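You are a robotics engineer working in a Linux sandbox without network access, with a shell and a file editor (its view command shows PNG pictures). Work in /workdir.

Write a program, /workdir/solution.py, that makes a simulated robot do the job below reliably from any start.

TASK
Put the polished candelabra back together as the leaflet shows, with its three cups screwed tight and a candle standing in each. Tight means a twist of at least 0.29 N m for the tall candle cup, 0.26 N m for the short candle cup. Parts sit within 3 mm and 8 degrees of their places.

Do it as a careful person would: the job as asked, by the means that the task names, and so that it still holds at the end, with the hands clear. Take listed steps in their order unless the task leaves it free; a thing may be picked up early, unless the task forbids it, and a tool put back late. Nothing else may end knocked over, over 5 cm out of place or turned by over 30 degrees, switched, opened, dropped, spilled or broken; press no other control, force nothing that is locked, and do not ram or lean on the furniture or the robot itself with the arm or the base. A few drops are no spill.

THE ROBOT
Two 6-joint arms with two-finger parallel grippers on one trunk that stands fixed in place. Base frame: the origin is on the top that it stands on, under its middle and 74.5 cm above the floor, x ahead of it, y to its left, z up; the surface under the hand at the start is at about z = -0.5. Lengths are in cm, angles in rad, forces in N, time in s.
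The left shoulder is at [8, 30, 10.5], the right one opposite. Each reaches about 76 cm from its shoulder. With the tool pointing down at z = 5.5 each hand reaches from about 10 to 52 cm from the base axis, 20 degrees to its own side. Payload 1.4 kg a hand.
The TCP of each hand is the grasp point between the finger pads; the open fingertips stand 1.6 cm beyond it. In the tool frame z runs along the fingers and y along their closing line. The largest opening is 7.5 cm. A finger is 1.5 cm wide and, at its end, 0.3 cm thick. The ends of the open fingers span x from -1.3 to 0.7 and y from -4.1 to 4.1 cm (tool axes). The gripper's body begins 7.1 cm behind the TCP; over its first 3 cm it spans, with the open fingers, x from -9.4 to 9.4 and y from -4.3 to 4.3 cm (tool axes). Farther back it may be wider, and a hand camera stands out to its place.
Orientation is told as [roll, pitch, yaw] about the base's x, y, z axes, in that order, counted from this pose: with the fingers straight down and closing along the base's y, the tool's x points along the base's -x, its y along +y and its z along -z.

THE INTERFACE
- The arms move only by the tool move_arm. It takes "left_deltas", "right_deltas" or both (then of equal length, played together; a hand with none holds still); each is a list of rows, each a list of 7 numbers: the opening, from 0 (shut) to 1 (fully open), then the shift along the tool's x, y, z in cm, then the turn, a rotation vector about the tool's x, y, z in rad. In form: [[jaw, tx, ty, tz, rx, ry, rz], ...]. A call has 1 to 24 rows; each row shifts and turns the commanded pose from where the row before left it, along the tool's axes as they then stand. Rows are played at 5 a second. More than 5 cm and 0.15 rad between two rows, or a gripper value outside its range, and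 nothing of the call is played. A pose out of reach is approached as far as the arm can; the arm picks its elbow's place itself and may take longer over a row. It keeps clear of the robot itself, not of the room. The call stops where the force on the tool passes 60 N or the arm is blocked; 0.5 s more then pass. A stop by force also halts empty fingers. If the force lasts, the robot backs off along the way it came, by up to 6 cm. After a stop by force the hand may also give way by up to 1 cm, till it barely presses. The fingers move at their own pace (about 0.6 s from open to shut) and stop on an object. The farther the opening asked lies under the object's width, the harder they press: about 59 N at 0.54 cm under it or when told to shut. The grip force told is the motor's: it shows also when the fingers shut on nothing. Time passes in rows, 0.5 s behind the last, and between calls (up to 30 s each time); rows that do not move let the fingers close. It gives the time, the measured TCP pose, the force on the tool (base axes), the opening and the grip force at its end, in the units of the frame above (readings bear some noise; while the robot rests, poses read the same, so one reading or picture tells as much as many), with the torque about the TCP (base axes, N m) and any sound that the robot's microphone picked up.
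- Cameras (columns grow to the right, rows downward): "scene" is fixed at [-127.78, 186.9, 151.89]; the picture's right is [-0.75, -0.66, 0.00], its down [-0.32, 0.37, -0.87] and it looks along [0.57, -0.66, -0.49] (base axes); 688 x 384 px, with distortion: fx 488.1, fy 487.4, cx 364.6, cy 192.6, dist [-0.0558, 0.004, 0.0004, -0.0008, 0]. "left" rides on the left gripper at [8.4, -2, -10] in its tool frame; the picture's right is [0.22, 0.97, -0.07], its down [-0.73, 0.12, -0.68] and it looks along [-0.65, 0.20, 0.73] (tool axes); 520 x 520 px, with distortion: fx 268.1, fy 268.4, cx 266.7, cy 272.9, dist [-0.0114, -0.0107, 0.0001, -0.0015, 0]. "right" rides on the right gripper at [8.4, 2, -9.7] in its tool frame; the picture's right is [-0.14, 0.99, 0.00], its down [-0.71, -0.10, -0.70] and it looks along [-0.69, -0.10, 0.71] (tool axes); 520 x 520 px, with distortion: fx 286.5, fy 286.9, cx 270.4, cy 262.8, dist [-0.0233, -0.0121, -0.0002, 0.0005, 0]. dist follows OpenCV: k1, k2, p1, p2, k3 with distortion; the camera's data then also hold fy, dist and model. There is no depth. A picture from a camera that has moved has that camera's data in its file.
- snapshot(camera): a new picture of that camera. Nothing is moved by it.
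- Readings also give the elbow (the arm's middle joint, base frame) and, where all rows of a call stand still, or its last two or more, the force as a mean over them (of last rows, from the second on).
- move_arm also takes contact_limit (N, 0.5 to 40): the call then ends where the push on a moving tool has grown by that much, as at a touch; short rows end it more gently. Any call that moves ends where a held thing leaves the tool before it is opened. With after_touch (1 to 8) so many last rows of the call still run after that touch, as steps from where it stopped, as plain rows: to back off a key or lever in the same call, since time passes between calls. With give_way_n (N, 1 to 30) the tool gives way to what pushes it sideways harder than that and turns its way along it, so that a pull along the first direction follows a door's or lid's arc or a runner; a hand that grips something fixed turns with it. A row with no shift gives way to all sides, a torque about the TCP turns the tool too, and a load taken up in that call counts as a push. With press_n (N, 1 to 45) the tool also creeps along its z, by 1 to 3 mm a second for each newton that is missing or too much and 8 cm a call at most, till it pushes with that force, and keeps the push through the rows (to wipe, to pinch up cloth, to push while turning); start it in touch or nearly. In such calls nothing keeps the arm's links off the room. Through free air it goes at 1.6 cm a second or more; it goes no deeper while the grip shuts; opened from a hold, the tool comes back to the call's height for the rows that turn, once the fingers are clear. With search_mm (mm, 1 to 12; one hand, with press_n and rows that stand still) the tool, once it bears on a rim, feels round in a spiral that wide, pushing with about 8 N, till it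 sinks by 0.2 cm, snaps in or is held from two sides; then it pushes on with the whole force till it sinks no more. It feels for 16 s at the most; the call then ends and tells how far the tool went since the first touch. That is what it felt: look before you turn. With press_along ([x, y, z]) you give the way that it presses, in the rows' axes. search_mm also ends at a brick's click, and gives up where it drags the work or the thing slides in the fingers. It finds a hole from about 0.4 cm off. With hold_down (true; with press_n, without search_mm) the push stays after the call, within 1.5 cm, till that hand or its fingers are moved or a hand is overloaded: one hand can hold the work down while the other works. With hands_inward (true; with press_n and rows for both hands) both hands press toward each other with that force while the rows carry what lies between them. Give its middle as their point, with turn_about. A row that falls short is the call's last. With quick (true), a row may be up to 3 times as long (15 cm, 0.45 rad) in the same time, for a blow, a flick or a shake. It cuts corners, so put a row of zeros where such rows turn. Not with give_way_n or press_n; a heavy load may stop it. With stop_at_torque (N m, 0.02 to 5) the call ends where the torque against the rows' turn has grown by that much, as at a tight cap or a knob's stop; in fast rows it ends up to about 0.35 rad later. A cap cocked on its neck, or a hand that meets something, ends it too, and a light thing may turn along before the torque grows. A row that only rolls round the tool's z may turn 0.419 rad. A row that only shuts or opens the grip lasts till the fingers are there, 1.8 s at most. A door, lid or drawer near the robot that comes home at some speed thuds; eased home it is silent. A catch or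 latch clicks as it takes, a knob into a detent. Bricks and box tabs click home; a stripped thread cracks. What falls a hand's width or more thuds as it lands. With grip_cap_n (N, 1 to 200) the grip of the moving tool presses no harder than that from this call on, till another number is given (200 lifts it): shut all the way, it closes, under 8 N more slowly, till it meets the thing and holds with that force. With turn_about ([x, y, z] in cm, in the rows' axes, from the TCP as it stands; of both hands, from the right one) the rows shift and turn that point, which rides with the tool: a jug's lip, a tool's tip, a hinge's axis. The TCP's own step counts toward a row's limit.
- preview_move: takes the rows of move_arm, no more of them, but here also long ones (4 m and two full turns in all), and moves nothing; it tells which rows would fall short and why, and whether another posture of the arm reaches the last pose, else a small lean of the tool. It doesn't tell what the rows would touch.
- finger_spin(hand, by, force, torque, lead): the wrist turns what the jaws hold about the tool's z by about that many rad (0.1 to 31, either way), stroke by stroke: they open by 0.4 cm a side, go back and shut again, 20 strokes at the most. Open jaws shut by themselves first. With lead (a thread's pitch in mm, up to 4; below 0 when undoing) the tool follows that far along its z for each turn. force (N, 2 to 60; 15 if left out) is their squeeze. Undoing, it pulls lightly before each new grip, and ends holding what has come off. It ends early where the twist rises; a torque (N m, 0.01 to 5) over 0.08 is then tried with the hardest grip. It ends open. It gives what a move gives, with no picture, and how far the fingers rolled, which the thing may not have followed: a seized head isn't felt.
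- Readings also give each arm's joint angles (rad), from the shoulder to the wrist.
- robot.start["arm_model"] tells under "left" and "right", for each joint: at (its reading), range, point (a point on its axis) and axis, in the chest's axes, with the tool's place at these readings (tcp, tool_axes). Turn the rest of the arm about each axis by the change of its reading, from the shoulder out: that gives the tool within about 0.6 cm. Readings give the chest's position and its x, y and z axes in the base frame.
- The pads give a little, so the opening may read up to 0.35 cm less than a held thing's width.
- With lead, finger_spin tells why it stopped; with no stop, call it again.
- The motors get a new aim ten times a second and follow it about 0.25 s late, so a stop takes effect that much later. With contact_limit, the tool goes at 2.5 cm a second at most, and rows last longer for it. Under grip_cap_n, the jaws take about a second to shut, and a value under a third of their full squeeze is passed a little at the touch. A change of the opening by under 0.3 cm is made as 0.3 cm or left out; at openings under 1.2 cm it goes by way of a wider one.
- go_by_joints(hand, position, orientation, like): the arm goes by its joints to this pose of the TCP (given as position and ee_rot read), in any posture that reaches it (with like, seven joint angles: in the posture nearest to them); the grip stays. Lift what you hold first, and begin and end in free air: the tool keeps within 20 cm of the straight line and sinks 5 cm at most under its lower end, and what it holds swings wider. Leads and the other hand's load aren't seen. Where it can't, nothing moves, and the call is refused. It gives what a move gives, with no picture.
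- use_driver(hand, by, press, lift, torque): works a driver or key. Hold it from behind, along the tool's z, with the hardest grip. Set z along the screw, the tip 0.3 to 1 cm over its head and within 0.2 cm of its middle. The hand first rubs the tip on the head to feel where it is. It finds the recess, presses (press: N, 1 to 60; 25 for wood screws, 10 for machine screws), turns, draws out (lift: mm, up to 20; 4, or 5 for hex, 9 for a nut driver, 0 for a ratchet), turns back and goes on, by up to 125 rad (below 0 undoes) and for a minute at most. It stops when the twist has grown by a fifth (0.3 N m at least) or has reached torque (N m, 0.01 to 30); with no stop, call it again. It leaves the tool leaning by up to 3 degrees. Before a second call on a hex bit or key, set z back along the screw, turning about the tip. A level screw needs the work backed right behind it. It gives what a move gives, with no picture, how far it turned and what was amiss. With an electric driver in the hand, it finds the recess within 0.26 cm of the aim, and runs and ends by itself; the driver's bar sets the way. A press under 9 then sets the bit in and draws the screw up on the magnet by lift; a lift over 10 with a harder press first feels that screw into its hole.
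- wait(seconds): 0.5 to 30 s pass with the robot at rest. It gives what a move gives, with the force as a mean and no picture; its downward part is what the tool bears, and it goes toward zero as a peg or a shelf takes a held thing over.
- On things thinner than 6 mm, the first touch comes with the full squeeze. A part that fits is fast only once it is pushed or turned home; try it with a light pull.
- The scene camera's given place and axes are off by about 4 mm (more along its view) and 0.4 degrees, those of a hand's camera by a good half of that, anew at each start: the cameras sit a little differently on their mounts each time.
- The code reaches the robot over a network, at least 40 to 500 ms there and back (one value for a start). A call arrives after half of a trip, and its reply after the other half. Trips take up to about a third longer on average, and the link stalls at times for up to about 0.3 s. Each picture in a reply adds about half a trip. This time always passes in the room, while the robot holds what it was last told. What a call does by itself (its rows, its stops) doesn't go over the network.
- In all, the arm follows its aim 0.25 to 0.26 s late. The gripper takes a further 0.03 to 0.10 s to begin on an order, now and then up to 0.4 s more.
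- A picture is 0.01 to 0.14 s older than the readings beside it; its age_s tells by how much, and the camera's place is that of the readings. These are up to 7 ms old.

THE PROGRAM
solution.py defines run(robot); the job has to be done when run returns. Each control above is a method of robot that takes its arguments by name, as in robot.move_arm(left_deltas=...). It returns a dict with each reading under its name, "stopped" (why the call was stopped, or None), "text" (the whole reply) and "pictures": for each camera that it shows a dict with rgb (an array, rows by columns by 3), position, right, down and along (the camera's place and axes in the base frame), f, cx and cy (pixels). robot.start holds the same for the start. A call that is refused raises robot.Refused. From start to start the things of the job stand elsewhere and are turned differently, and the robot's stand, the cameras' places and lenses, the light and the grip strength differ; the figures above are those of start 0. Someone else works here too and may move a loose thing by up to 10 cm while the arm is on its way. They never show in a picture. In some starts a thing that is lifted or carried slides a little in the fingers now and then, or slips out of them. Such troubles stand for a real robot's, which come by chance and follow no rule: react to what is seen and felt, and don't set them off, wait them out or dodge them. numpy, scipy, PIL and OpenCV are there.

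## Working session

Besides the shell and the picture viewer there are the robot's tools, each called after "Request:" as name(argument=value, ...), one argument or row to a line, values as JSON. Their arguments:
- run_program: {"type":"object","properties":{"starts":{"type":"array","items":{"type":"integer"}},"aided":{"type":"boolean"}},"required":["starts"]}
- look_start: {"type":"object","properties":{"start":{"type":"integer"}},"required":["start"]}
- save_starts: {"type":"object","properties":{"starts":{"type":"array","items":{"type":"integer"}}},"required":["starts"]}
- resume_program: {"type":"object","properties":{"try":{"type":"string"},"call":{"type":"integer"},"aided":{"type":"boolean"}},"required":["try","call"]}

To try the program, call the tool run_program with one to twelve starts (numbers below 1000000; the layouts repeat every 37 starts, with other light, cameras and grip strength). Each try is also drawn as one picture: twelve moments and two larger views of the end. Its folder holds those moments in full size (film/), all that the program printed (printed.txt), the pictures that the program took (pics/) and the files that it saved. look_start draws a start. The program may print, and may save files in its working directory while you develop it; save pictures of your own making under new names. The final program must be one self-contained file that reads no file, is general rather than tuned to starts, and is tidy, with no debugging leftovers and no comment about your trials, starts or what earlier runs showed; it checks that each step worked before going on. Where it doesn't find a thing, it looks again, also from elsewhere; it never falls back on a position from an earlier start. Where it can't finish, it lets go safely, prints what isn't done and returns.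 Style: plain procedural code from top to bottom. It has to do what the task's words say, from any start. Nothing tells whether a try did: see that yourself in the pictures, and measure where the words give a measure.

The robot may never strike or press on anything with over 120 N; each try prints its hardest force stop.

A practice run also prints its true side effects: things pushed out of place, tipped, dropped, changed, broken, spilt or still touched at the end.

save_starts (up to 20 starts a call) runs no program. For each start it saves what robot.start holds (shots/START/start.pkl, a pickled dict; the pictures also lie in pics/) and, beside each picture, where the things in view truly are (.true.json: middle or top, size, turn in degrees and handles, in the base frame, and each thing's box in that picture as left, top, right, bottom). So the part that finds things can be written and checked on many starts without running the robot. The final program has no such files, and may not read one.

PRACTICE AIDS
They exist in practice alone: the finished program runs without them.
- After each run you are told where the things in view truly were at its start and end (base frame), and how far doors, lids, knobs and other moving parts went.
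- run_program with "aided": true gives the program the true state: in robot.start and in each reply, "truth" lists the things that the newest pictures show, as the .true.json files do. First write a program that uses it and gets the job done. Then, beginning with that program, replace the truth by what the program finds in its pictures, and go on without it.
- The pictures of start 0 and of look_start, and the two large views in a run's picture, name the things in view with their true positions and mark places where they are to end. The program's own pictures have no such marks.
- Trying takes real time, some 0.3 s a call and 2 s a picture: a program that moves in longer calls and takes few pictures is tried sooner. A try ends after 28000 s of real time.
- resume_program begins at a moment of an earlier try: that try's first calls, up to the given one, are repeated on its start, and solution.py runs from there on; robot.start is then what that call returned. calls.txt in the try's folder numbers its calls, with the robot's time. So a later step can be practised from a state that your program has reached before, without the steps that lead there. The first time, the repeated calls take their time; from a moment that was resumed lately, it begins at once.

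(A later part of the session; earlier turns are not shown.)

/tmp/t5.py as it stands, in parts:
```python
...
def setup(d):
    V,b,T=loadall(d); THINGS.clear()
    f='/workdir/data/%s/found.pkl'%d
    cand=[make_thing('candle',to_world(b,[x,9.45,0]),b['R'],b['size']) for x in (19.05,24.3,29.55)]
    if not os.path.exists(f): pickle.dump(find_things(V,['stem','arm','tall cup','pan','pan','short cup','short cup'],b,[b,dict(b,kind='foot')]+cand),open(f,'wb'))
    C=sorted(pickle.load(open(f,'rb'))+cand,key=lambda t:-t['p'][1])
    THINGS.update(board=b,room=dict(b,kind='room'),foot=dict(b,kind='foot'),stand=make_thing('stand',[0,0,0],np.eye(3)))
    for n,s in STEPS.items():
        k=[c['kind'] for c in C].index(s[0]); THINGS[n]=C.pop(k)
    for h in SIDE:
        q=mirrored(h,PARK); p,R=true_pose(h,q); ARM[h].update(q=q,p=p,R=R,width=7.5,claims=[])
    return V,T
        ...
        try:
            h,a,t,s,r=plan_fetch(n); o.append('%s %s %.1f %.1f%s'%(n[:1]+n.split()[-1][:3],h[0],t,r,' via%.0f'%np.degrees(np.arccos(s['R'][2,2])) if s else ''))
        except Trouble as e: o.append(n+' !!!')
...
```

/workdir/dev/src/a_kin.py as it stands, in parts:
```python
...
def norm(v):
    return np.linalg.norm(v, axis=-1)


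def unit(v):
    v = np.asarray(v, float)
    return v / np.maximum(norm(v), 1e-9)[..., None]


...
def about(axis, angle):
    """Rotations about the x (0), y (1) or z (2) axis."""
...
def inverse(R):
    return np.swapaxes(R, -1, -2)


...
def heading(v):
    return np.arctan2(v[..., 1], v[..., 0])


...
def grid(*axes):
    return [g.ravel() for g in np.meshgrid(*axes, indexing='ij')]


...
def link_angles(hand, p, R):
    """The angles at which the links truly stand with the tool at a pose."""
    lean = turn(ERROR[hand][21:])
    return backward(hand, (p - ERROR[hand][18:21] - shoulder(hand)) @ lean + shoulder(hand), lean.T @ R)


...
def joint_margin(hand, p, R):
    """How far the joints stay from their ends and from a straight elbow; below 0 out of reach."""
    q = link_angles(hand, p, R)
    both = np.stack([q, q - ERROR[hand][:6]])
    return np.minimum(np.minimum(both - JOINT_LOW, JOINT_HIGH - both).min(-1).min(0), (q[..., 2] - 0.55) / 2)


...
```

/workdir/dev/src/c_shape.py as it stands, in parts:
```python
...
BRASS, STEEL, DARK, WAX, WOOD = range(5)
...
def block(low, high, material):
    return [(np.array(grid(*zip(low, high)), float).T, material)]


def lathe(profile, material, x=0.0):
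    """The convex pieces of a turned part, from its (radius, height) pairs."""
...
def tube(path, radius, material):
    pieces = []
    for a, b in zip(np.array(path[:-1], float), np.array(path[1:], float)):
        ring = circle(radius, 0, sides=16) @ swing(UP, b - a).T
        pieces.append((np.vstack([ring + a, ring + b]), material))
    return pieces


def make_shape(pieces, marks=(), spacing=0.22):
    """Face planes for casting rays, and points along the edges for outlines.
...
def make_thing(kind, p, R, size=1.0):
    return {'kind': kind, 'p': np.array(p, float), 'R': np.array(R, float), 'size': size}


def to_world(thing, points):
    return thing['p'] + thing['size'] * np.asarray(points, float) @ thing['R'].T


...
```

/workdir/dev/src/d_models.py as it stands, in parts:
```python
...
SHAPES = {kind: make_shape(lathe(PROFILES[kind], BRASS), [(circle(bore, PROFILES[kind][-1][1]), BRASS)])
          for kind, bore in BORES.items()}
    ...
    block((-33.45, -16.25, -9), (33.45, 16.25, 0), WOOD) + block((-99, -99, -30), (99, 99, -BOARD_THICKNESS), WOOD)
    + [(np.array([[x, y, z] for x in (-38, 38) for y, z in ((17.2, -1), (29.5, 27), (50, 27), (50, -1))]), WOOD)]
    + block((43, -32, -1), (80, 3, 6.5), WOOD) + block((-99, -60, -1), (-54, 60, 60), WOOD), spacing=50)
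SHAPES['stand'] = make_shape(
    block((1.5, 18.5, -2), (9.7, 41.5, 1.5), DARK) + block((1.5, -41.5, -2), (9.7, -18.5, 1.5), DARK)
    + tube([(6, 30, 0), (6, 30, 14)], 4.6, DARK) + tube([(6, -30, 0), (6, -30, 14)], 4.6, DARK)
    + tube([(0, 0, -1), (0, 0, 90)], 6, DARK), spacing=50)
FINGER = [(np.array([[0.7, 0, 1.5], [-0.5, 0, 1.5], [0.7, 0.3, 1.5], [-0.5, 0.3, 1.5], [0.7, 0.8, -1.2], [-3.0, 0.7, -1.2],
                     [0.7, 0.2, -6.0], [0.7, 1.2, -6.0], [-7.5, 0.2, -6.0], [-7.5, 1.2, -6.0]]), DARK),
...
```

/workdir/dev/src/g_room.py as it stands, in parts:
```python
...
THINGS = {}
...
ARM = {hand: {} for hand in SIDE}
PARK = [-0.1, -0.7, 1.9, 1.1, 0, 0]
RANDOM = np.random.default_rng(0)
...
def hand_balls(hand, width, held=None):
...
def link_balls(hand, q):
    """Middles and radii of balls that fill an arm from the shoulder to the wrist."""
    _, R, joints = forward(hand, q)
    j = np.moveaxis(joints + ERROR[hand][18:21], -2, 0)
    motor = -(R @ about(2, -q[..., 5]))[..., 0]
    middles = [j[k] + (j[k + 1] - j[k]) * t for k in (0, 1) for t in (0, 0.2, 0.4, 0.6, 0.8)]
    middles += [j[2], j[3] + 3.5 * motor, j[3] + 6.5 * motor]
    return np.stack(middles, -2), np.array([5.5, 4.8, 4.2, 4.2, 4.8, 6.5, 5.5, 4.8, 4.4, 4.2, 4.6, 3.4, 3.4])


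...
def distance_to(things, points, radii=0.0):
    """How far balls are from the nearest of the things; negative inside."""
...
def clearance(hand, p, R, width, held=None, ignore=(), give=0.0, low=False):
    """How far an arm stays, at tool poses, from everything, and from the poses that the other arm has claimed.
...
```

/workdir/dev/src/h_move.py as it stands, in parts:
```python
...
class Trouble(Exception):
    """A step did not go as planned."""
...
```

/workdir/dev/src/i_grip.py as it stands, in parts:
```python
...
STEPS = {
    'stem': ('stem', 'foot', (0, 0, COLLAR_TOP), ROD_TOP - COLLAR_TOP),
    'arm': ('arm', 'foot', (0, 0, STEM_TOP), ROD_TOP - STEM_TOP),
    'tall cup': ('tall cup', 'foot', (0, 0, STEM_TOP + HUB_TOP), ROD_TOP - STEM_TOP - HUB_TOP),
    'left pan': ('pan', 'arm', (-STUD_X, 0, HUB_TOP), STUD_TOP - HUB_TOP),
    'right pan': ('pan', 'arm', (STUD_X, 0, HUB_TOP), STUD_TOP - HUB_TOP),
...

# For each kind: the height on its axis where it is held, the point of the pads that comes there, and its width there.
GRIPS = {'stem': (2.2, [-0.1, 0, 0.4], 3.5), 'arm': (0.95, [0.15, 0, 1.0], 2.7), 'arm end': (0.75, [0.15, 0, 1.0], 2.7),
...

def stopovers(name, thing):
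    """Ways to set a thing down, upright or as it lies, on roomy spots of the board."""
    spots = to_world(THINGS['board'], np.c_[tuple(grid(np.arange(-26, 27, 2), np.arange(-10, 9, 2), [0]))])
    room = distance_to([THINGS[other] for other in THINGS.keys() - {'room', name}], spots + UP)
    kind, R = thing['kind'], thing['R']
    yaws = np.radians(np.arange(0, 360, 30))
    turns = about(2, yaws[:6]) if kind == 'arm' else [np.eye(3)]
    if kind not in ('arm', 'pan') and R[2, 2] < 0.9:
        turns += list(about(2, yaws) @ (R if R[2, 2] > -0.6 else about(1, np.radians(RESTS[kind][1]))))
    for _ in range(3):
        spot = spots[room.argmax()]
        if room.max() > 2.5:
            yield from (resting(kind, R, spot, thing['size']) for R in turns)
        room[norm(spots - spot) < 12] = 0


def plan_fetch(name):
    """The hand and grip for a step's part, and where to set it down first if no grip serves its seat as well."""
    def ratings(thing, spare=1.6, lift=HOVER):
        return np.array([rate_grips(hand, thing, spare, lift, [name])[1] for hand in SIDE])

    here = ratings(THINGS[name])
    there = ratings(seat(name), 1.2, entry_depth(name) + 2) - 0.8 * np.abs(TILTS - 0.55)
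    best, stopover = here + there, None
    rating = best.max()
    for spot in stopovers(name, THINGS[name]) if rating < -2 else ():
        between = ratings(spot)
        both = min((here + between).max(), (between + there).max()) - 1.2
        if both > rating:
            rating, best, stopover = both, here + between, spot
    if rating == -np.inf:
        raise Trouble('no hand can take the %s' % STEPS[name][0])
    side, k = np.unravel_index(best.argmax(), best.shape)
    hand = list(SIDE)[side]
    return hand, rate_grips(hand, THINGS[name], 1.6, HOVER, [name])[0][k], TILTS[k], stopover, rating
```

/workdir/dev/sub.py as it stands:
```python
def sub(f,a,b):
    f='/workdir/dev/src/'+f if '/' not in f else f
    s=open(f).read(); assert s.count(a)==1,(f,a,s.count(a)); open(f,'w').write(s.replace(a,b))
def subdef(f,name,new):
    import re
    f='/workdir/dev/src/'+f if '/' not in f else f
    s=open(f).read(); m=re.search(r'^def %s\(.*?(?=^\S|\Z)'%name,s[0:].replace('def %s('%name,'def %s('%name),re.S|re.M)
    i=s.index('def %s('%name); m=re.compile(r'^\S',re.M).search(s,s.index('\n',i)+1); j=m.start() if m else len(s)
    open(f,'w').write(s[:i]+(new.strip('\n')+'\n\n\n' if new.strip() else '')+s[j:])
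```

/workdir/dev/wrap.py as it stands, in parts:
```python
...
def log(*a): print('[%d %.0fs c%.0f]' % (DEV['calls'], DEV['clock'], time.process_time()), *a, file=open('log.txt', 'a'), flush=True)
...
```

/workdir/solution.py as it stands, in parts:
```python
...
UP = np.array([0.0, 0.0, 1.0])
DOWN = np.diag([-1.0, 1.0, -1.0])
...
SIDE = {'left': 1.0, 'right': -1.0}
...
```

View /tmp/a.png

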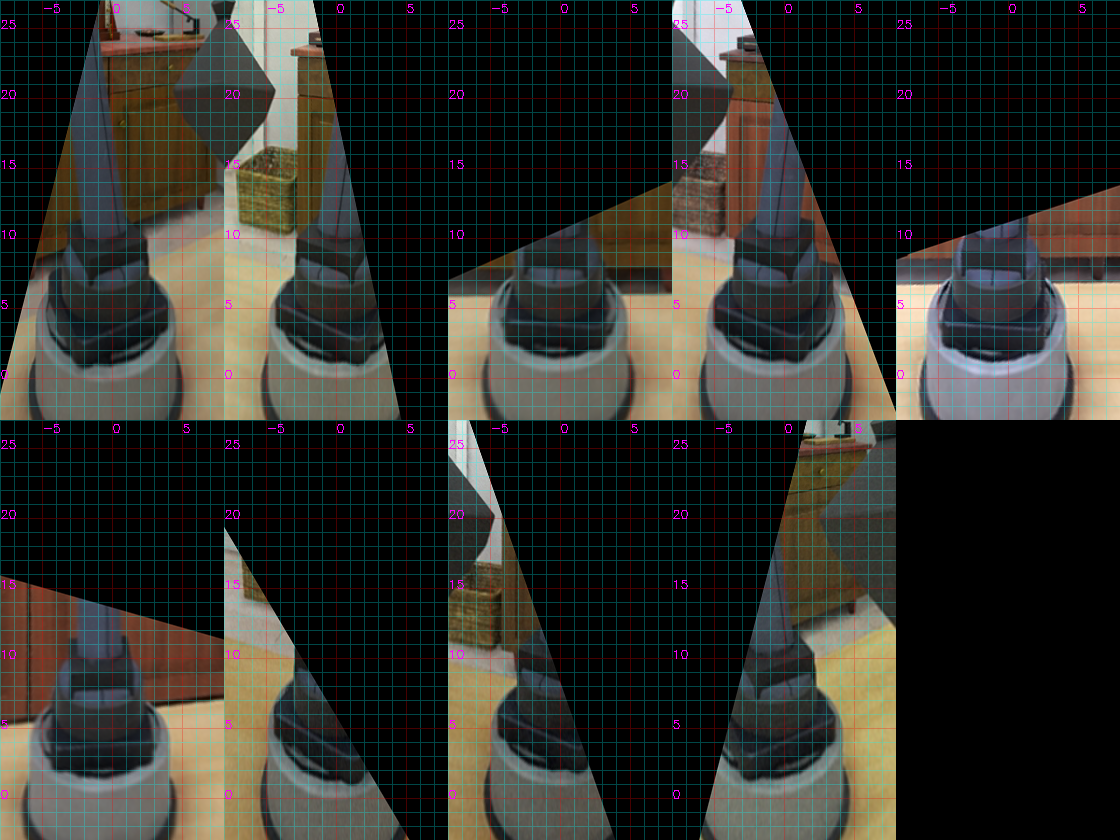

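```bash
cd /workdir/dev; cat > /tmp/e.py <<'E'
exec(open('/workdir/dev/sub.py').read())
sub('d_models.py',"(29.5, 27)","(32.8, 27)")
sub('d_models.py',"""SHAPES['stand'] = make_shape(
    block((1.5, 18.5, -2), (9.7, 41.5, 1.5), DARK) + block((1.5, -41.5, -2), (9.7, -18.5, 1.5), DARK)
    + tube([(6, 30, 0), (6, 30, 14)], 4.6, DARK) + tube([(6, -30, 0), (6, -30, 14)], 4.6, DARK)
    + tube([(0, 0, -1), (0, 0, 90)], 6, DARK), spacing=50)
""","""SHAPES['mast'] = make_shape(lathe([(5.7, 0), (5.4, 6), (3.7, 7), (3.7, 12)], DARK) + tube([(0, 0, 10), (-4, 0, 45)], 2.5, DARK),
                            spacing=50)
SHAPES['plate'] = make_shape(block((-3.75, -11, 0), (3.75, 11, 1.1), DARK), spacing=0.5)
SHAPES['column'] = make_shape(tube([(0, 0, 0), (0, 0, 12)], 4.3, DARK), spacing=50)
""")
sub('g_room.py',"[5.5, 4.8, 4.2, 4.2, 4.8, 6.5, 5.5, 4.8, 4.4, 4.2, 4.6, 3.4, 3.4]","[4.8, 4.1, 3.8, 3.8, 4.6, 6.5, 5.5, 4.6, 4.1, 3.9, 4.4, 3.3, 3.3]")
sub('g_room.py',"PARK = [-0.1, -0.7, 1.9, 1.1, 0, 0]","PARK = [-0.1, -0.7, 1.5, 1.1, 0, 0]")
s=open('src/i_grip.py').read()
s=s[:s.index('# For each kind: the height')]+'''# A grip: the height on the part's axis where it is held, the x and z of the pads that come there, the width there,
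# the tilt about the closing line (0 is along the axis; more brings the camera down) and the closing line's own slope.
TILTS = np.arange(-3.1, 3.15, 0.1)
WAISTS = {'stem': [(2.2, -0.1, 0.4, 3.5)], 'arm': [(0.95, 0.15, 1.0, 2.7)], 'arm end': [(0.75, 0.15, 1.0, 2.7)],
          'tall cup': [(4.4, 0, 0.6, 3.0), (2.65, -0.1, 0.4, 4.7)], 'short cup': [(2.9, 0, 0.6, 3.0)],
          'pan': [(0.95, 0.15, 1.0, 5.0)], 'candle': [(6.5, -0.2, 0.2, 2.0), (6.0, 0, 0.9, 2.0)]}
LENGTHS = {'stem': 5.72, 'tall cup': 5.2, 'short cup': 3.8}
GRIPS = {kind: np.array([[*waist, tilt, 0] for waist in waists for tilt in TILTS]
                        + [[LENGTHS[kind] / 2, 0, 0.8, LENGTHS[kind], 0, s * np.pi / 2] for s in (1, -1) if kind in LENGTHS])
         for kind, waists in WAISTS.items()}
AROUND = np.radians(np.arange(0, 360, 10))
HOVER, SPARE = 5.0, 1.6


def seat(name):
    """The part of a step as it is to sit."""
    kind, carrier, place, _ = STEPS[name]
    return dict(THINGS[carrier], kind=kind, p=to_world(THINGS[carrier], place))


def entry_depth(name):
    return STEPS[name][3] * THINGS['foot']['size']


def grip_poses(thing, around, grips):
    """Tool poses that hold a thing with grips, turned around its axis."""
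    height, x, z, _, tilt, slope = np.moveaxis(np.asarray(grips, float), -1, 0)
    R = thing['R'] @ about(2, around) @ about(0, slope) @ about(1, -tilt) @ DOWN
    return to_world(thing, height[..., None] * UP) - R[..., 0] * x[..., None] - R[..., 2] * z[..., None], R


def way_out(R):
    """The steepest direction in which open fingers slide past what lies between them."""
    return unit(UP - R[..., 1] * R[..., 2:, 1])


def rate_poses(hand, body, p, R, widths, lift, ignore):
    """How well an arm can come down to tool poses and close on a body there; -inf where it cannot."""
    margin = np.minimum(joint_margin(hand, p, R), joint_margin(hand, p + lift * way_out(R), R))
    slope = np.abs(R[:, 2, 1])
    rating = np.full(len(p), -np.inf)
    for width in np.unique(widths):
        good = np.nonzero((margin > 0.03) & (slope < 0.7) & (widths == width))[0]
        balls = hand_balls(hand, width + 0.5)
        good = good[distance_to([body], p[good, None] + balls[:, :3] @ inverse(R[good]), balls[:, 3]).min(1) > 0]
        gap = np.full(len(good), 1.0)
        for height in np.linspace(0, lift, 3):
            if len(good):
                gap = np.minimum(gap, clearance(hand, p[good] + height * way_out(R[good]), R[good], width + SPARE,
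                                                ignore=ignore, give=0.5, low=True))
                good, gap = good[gap > 0.05], gap[gap > 0.05]
        rating[good] = np.log(gap) + np.log(np.minimum(margin[good], 0.2) / 0.2)
    return rating - 3 * slope - 0.05 * norm(link_angles(hand, p, R)[:, 4:])


def rate_grips(hand, thing, lift, ignore):
    """For each grip, the best turn around the thing's axis and its rating."""
    grips = GRIPS[thing['kind']]
    turns = np.array([0, np.pi]) if thing['kind'] == 'arm' else AROUND + heading(thing['R'][2])
    k, around = grid(np.arange(len(grips)), turns)
    rating = rate_poses(hand, thing, *grip_poses(thing, around, grips[k]), grips[k, 3] * thing['size'], lift, ignore)
    rating = (rating - 0.4 * (k >= len(TILTS))).reshape(len(grips), -1)
    return turns[rating.argmax(1)], rating.max(1)


'''+s[s.index('def stopovers'):s.index('def plan_fetch')]+'''def plan_fetch(name):
    """The hand and grip for a step's part, and where to set it down first if no grip serves its seat as well."""
    def ratings(thing, lift=HOVER):
        return np.array([rate_grips(hand, thing, lift, [name])[1] for hand in SIDE])

    grips = GRIPS[STEPS[name][0]]
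    # With a tilt near 0.6 the hand's camera sees the gap between the part and its seat.
    awkward = np.abs(grips[:, 4] - 0.6)
    here = ratings(THINGS[name])
    there = ratings(seat(name), entry_depth(name) + 2) - 0.8 * awkward - 8 * np.maximum(awkward - 0.5, 0)
    best, stopover = here + there, None
    rating = best.max()
    for spot in stopovers(name, THINGS[name]) if rating < here.max() - 1.5 else ():
        between = ratings(spot)
        both = (here + between).max() + (between + there).max() - 1.3
        if both > rating:
            rating, best, stopover = both, here + between, spot
    if rating == -np.inf:
        raise Trouble('no hand can take the %s' % STEPS[name][0])
    side, k = np.unravel_index(best.argmax(), best.shape)
    hand = list(SIDE)[side]
    return hand, rate_grips(hand, THINGS[name], HOVER, [name])[0][k], grips[k], stopover, rating


'''
open('src/i_grip.py','w').write(s)
sub('/tmp/t5.py',"stand=make_thing('stand',[0,0,0],np.eye(3)))","mast=make_thing('mast',[0,0,b['p'][2]-.85],np.eye(3)))\n    for h in SIDE:\n        for k in 'plate','column': THINGS[h+' '+k]=make_thing(k,[5.9,30*SIDE[h]-.3,b['p'][2]-.85],np.eye(3))")
sub('/tmp/t5.py',"'%s %s %.1f %.1f%s'%(n[:1]+n.split()[-1][:3],h[0],t,r,","'%s %s %s %.1f%s'%(n[:1]+n.split()[-1][:3],h[0],'%.1f'%t[4]+('' if t[0]==WAISTS[STEPS[n][0]][0][0] else 'E' if t[5] else 'F'),r,")
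E
python3 /tmp/e.py; export OMP_NUM_THREADS=1; (python3 /tmp/t5.py 0 1 2 4 5 11 > /tmp/o1 2>&1 & python3 /tmp/t5.py 6 7 8 9 10 3 > /tmp/o2 2>&1; wait); cat /tmp/o1 /tmp/o2 | sed 's/| lcan.*rcan//'
```

```text
0 sste r 0.6 -0.2 | aarm l 0.5 -0.8 | tcup l 0.6 -0.0 | lpan l 0.6 -0.0 | rpan r 0.3 -1.1 | lcup l 1.5 -3.9 via87 | rcup r 1.5 -1.8 via87  r 0.6 -0.0 7s [0.0]
1 sste r 0.6 -0.3 | aarm l 0.6 -0.7 | tcup r 0.6 -0.0 | lpan l 0.6 -0.1 | rpan r 0.3 -0.4 | lcup l 0.9 -0.3 | rcup r 1.0 -2.5  r 0.6 -0.0 3s [0.0]
2 sste l 0.6 -0.4 | aarm l 0.6 -0.7 | tcup r 0.6 -0.0 | lpan l 0.6 -0.0 | rpan r 0.7 -1.0 | lcup l 0.8 -0.4 | rcup r 1.1 -0.6  r 0.6 -0.0 3s [0.0]
4 sste l -2.0 -2.3 via92 | aarm l 0.3 -1.0 | tcup l 0.6 -0.0 | lpan l 0.6 -0.1 | rpan r 0.6 -0.1 | lcup l 0.8 -0.3 | rcup r 0.8 -0.3  r 0.6 -0.0 4s [0.0]
5 sste l 0.7 -0.3 | aarm l 0.6 -0.7 | tcup l 0.6 -0.0 | lpan r 0.6 -0.0 | rpan r 0.1 -1.1 | lcup r 0.7 -0.3 | rcup r 0.8 -0.4  r 0.6 -0.0 3s [0.0]
11 sste r 0.6 -0.3 | aarm l 0.6 -0.7 | tcup r 2.1 -4.2 via107 | lpan l 0.6 -0.0 | rpan r 0.2 -1.4 | lcup l 0.9 -0.3 | rcup r 1.1 -1.1  r 0.6 -0.0 6s [0.0]
6 sste l 0.6 -0.2 | aarm l 0.6 -0.6 | tcup r 0.6 -0.0 | lpan r 0.6 -0.0 | rpan r 0.3 -0.5 | lcup l -0.8 -1.6 via0 | rcup r 2.0 -1.6 via79  r 0.6 -0.0 7s [0.0]
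7 sste l 0.6 -0.3 | aarm l 0.6 -0.6 | tcup l 1.8 -2.1 via68 | lpan r 0.6 -0.0 | rpan l 0.6 -0.2 | lcup l 0.9 -0.3 | rcup r 1.0 -0.4  r 0.6 -0.0 7s [0.0]
8 sste l 0.6 -0.2 | aarm l 0.6 -0.7 | tcup l 0.6 -0.0 | lpan l 0.6 -0.0 | rpan r 0.6 -0.1 | lcup l 0.7 -0.7 | rcup l 1.0 -0.9  r 0.6 -0.0 3s [0.0]
9 sste r 0.6 -0.2 | aarm l 0.6 -0.7 | tcup l 0.6 -0.0 | lpan l 0.6 -0.1 | rpan r 0.7 -0.2 | lcup l -0.7 -1.6 via0 | rcup r 1.1 -1.0  r 0.6 -0.0 5s [0.0]
10 sste l 0.6 -0.2 | aarm l 0.6 -0.6 | tcup l 0.6 -0.0 | lpan l 0.6 -0.0 | rpan r -0.5 -2.3 via0 | lcup r -1.0 -2.5 via87 | rcup r 1.4 -1.8 via87  r 0.6 -0.0 7s [0.0]
3 sste r 0.6 -0.4 | aarm l 0.6 -0.7 | tcup r 0.6 -0.1 | lpan r 0.6 -0.1 | rpan l -0.6 -2.7 via0 | lcup l 1.0 -0.3 | rcup r 1.1 -0.9  r 0.6 -0.0 3s [0.0]
```

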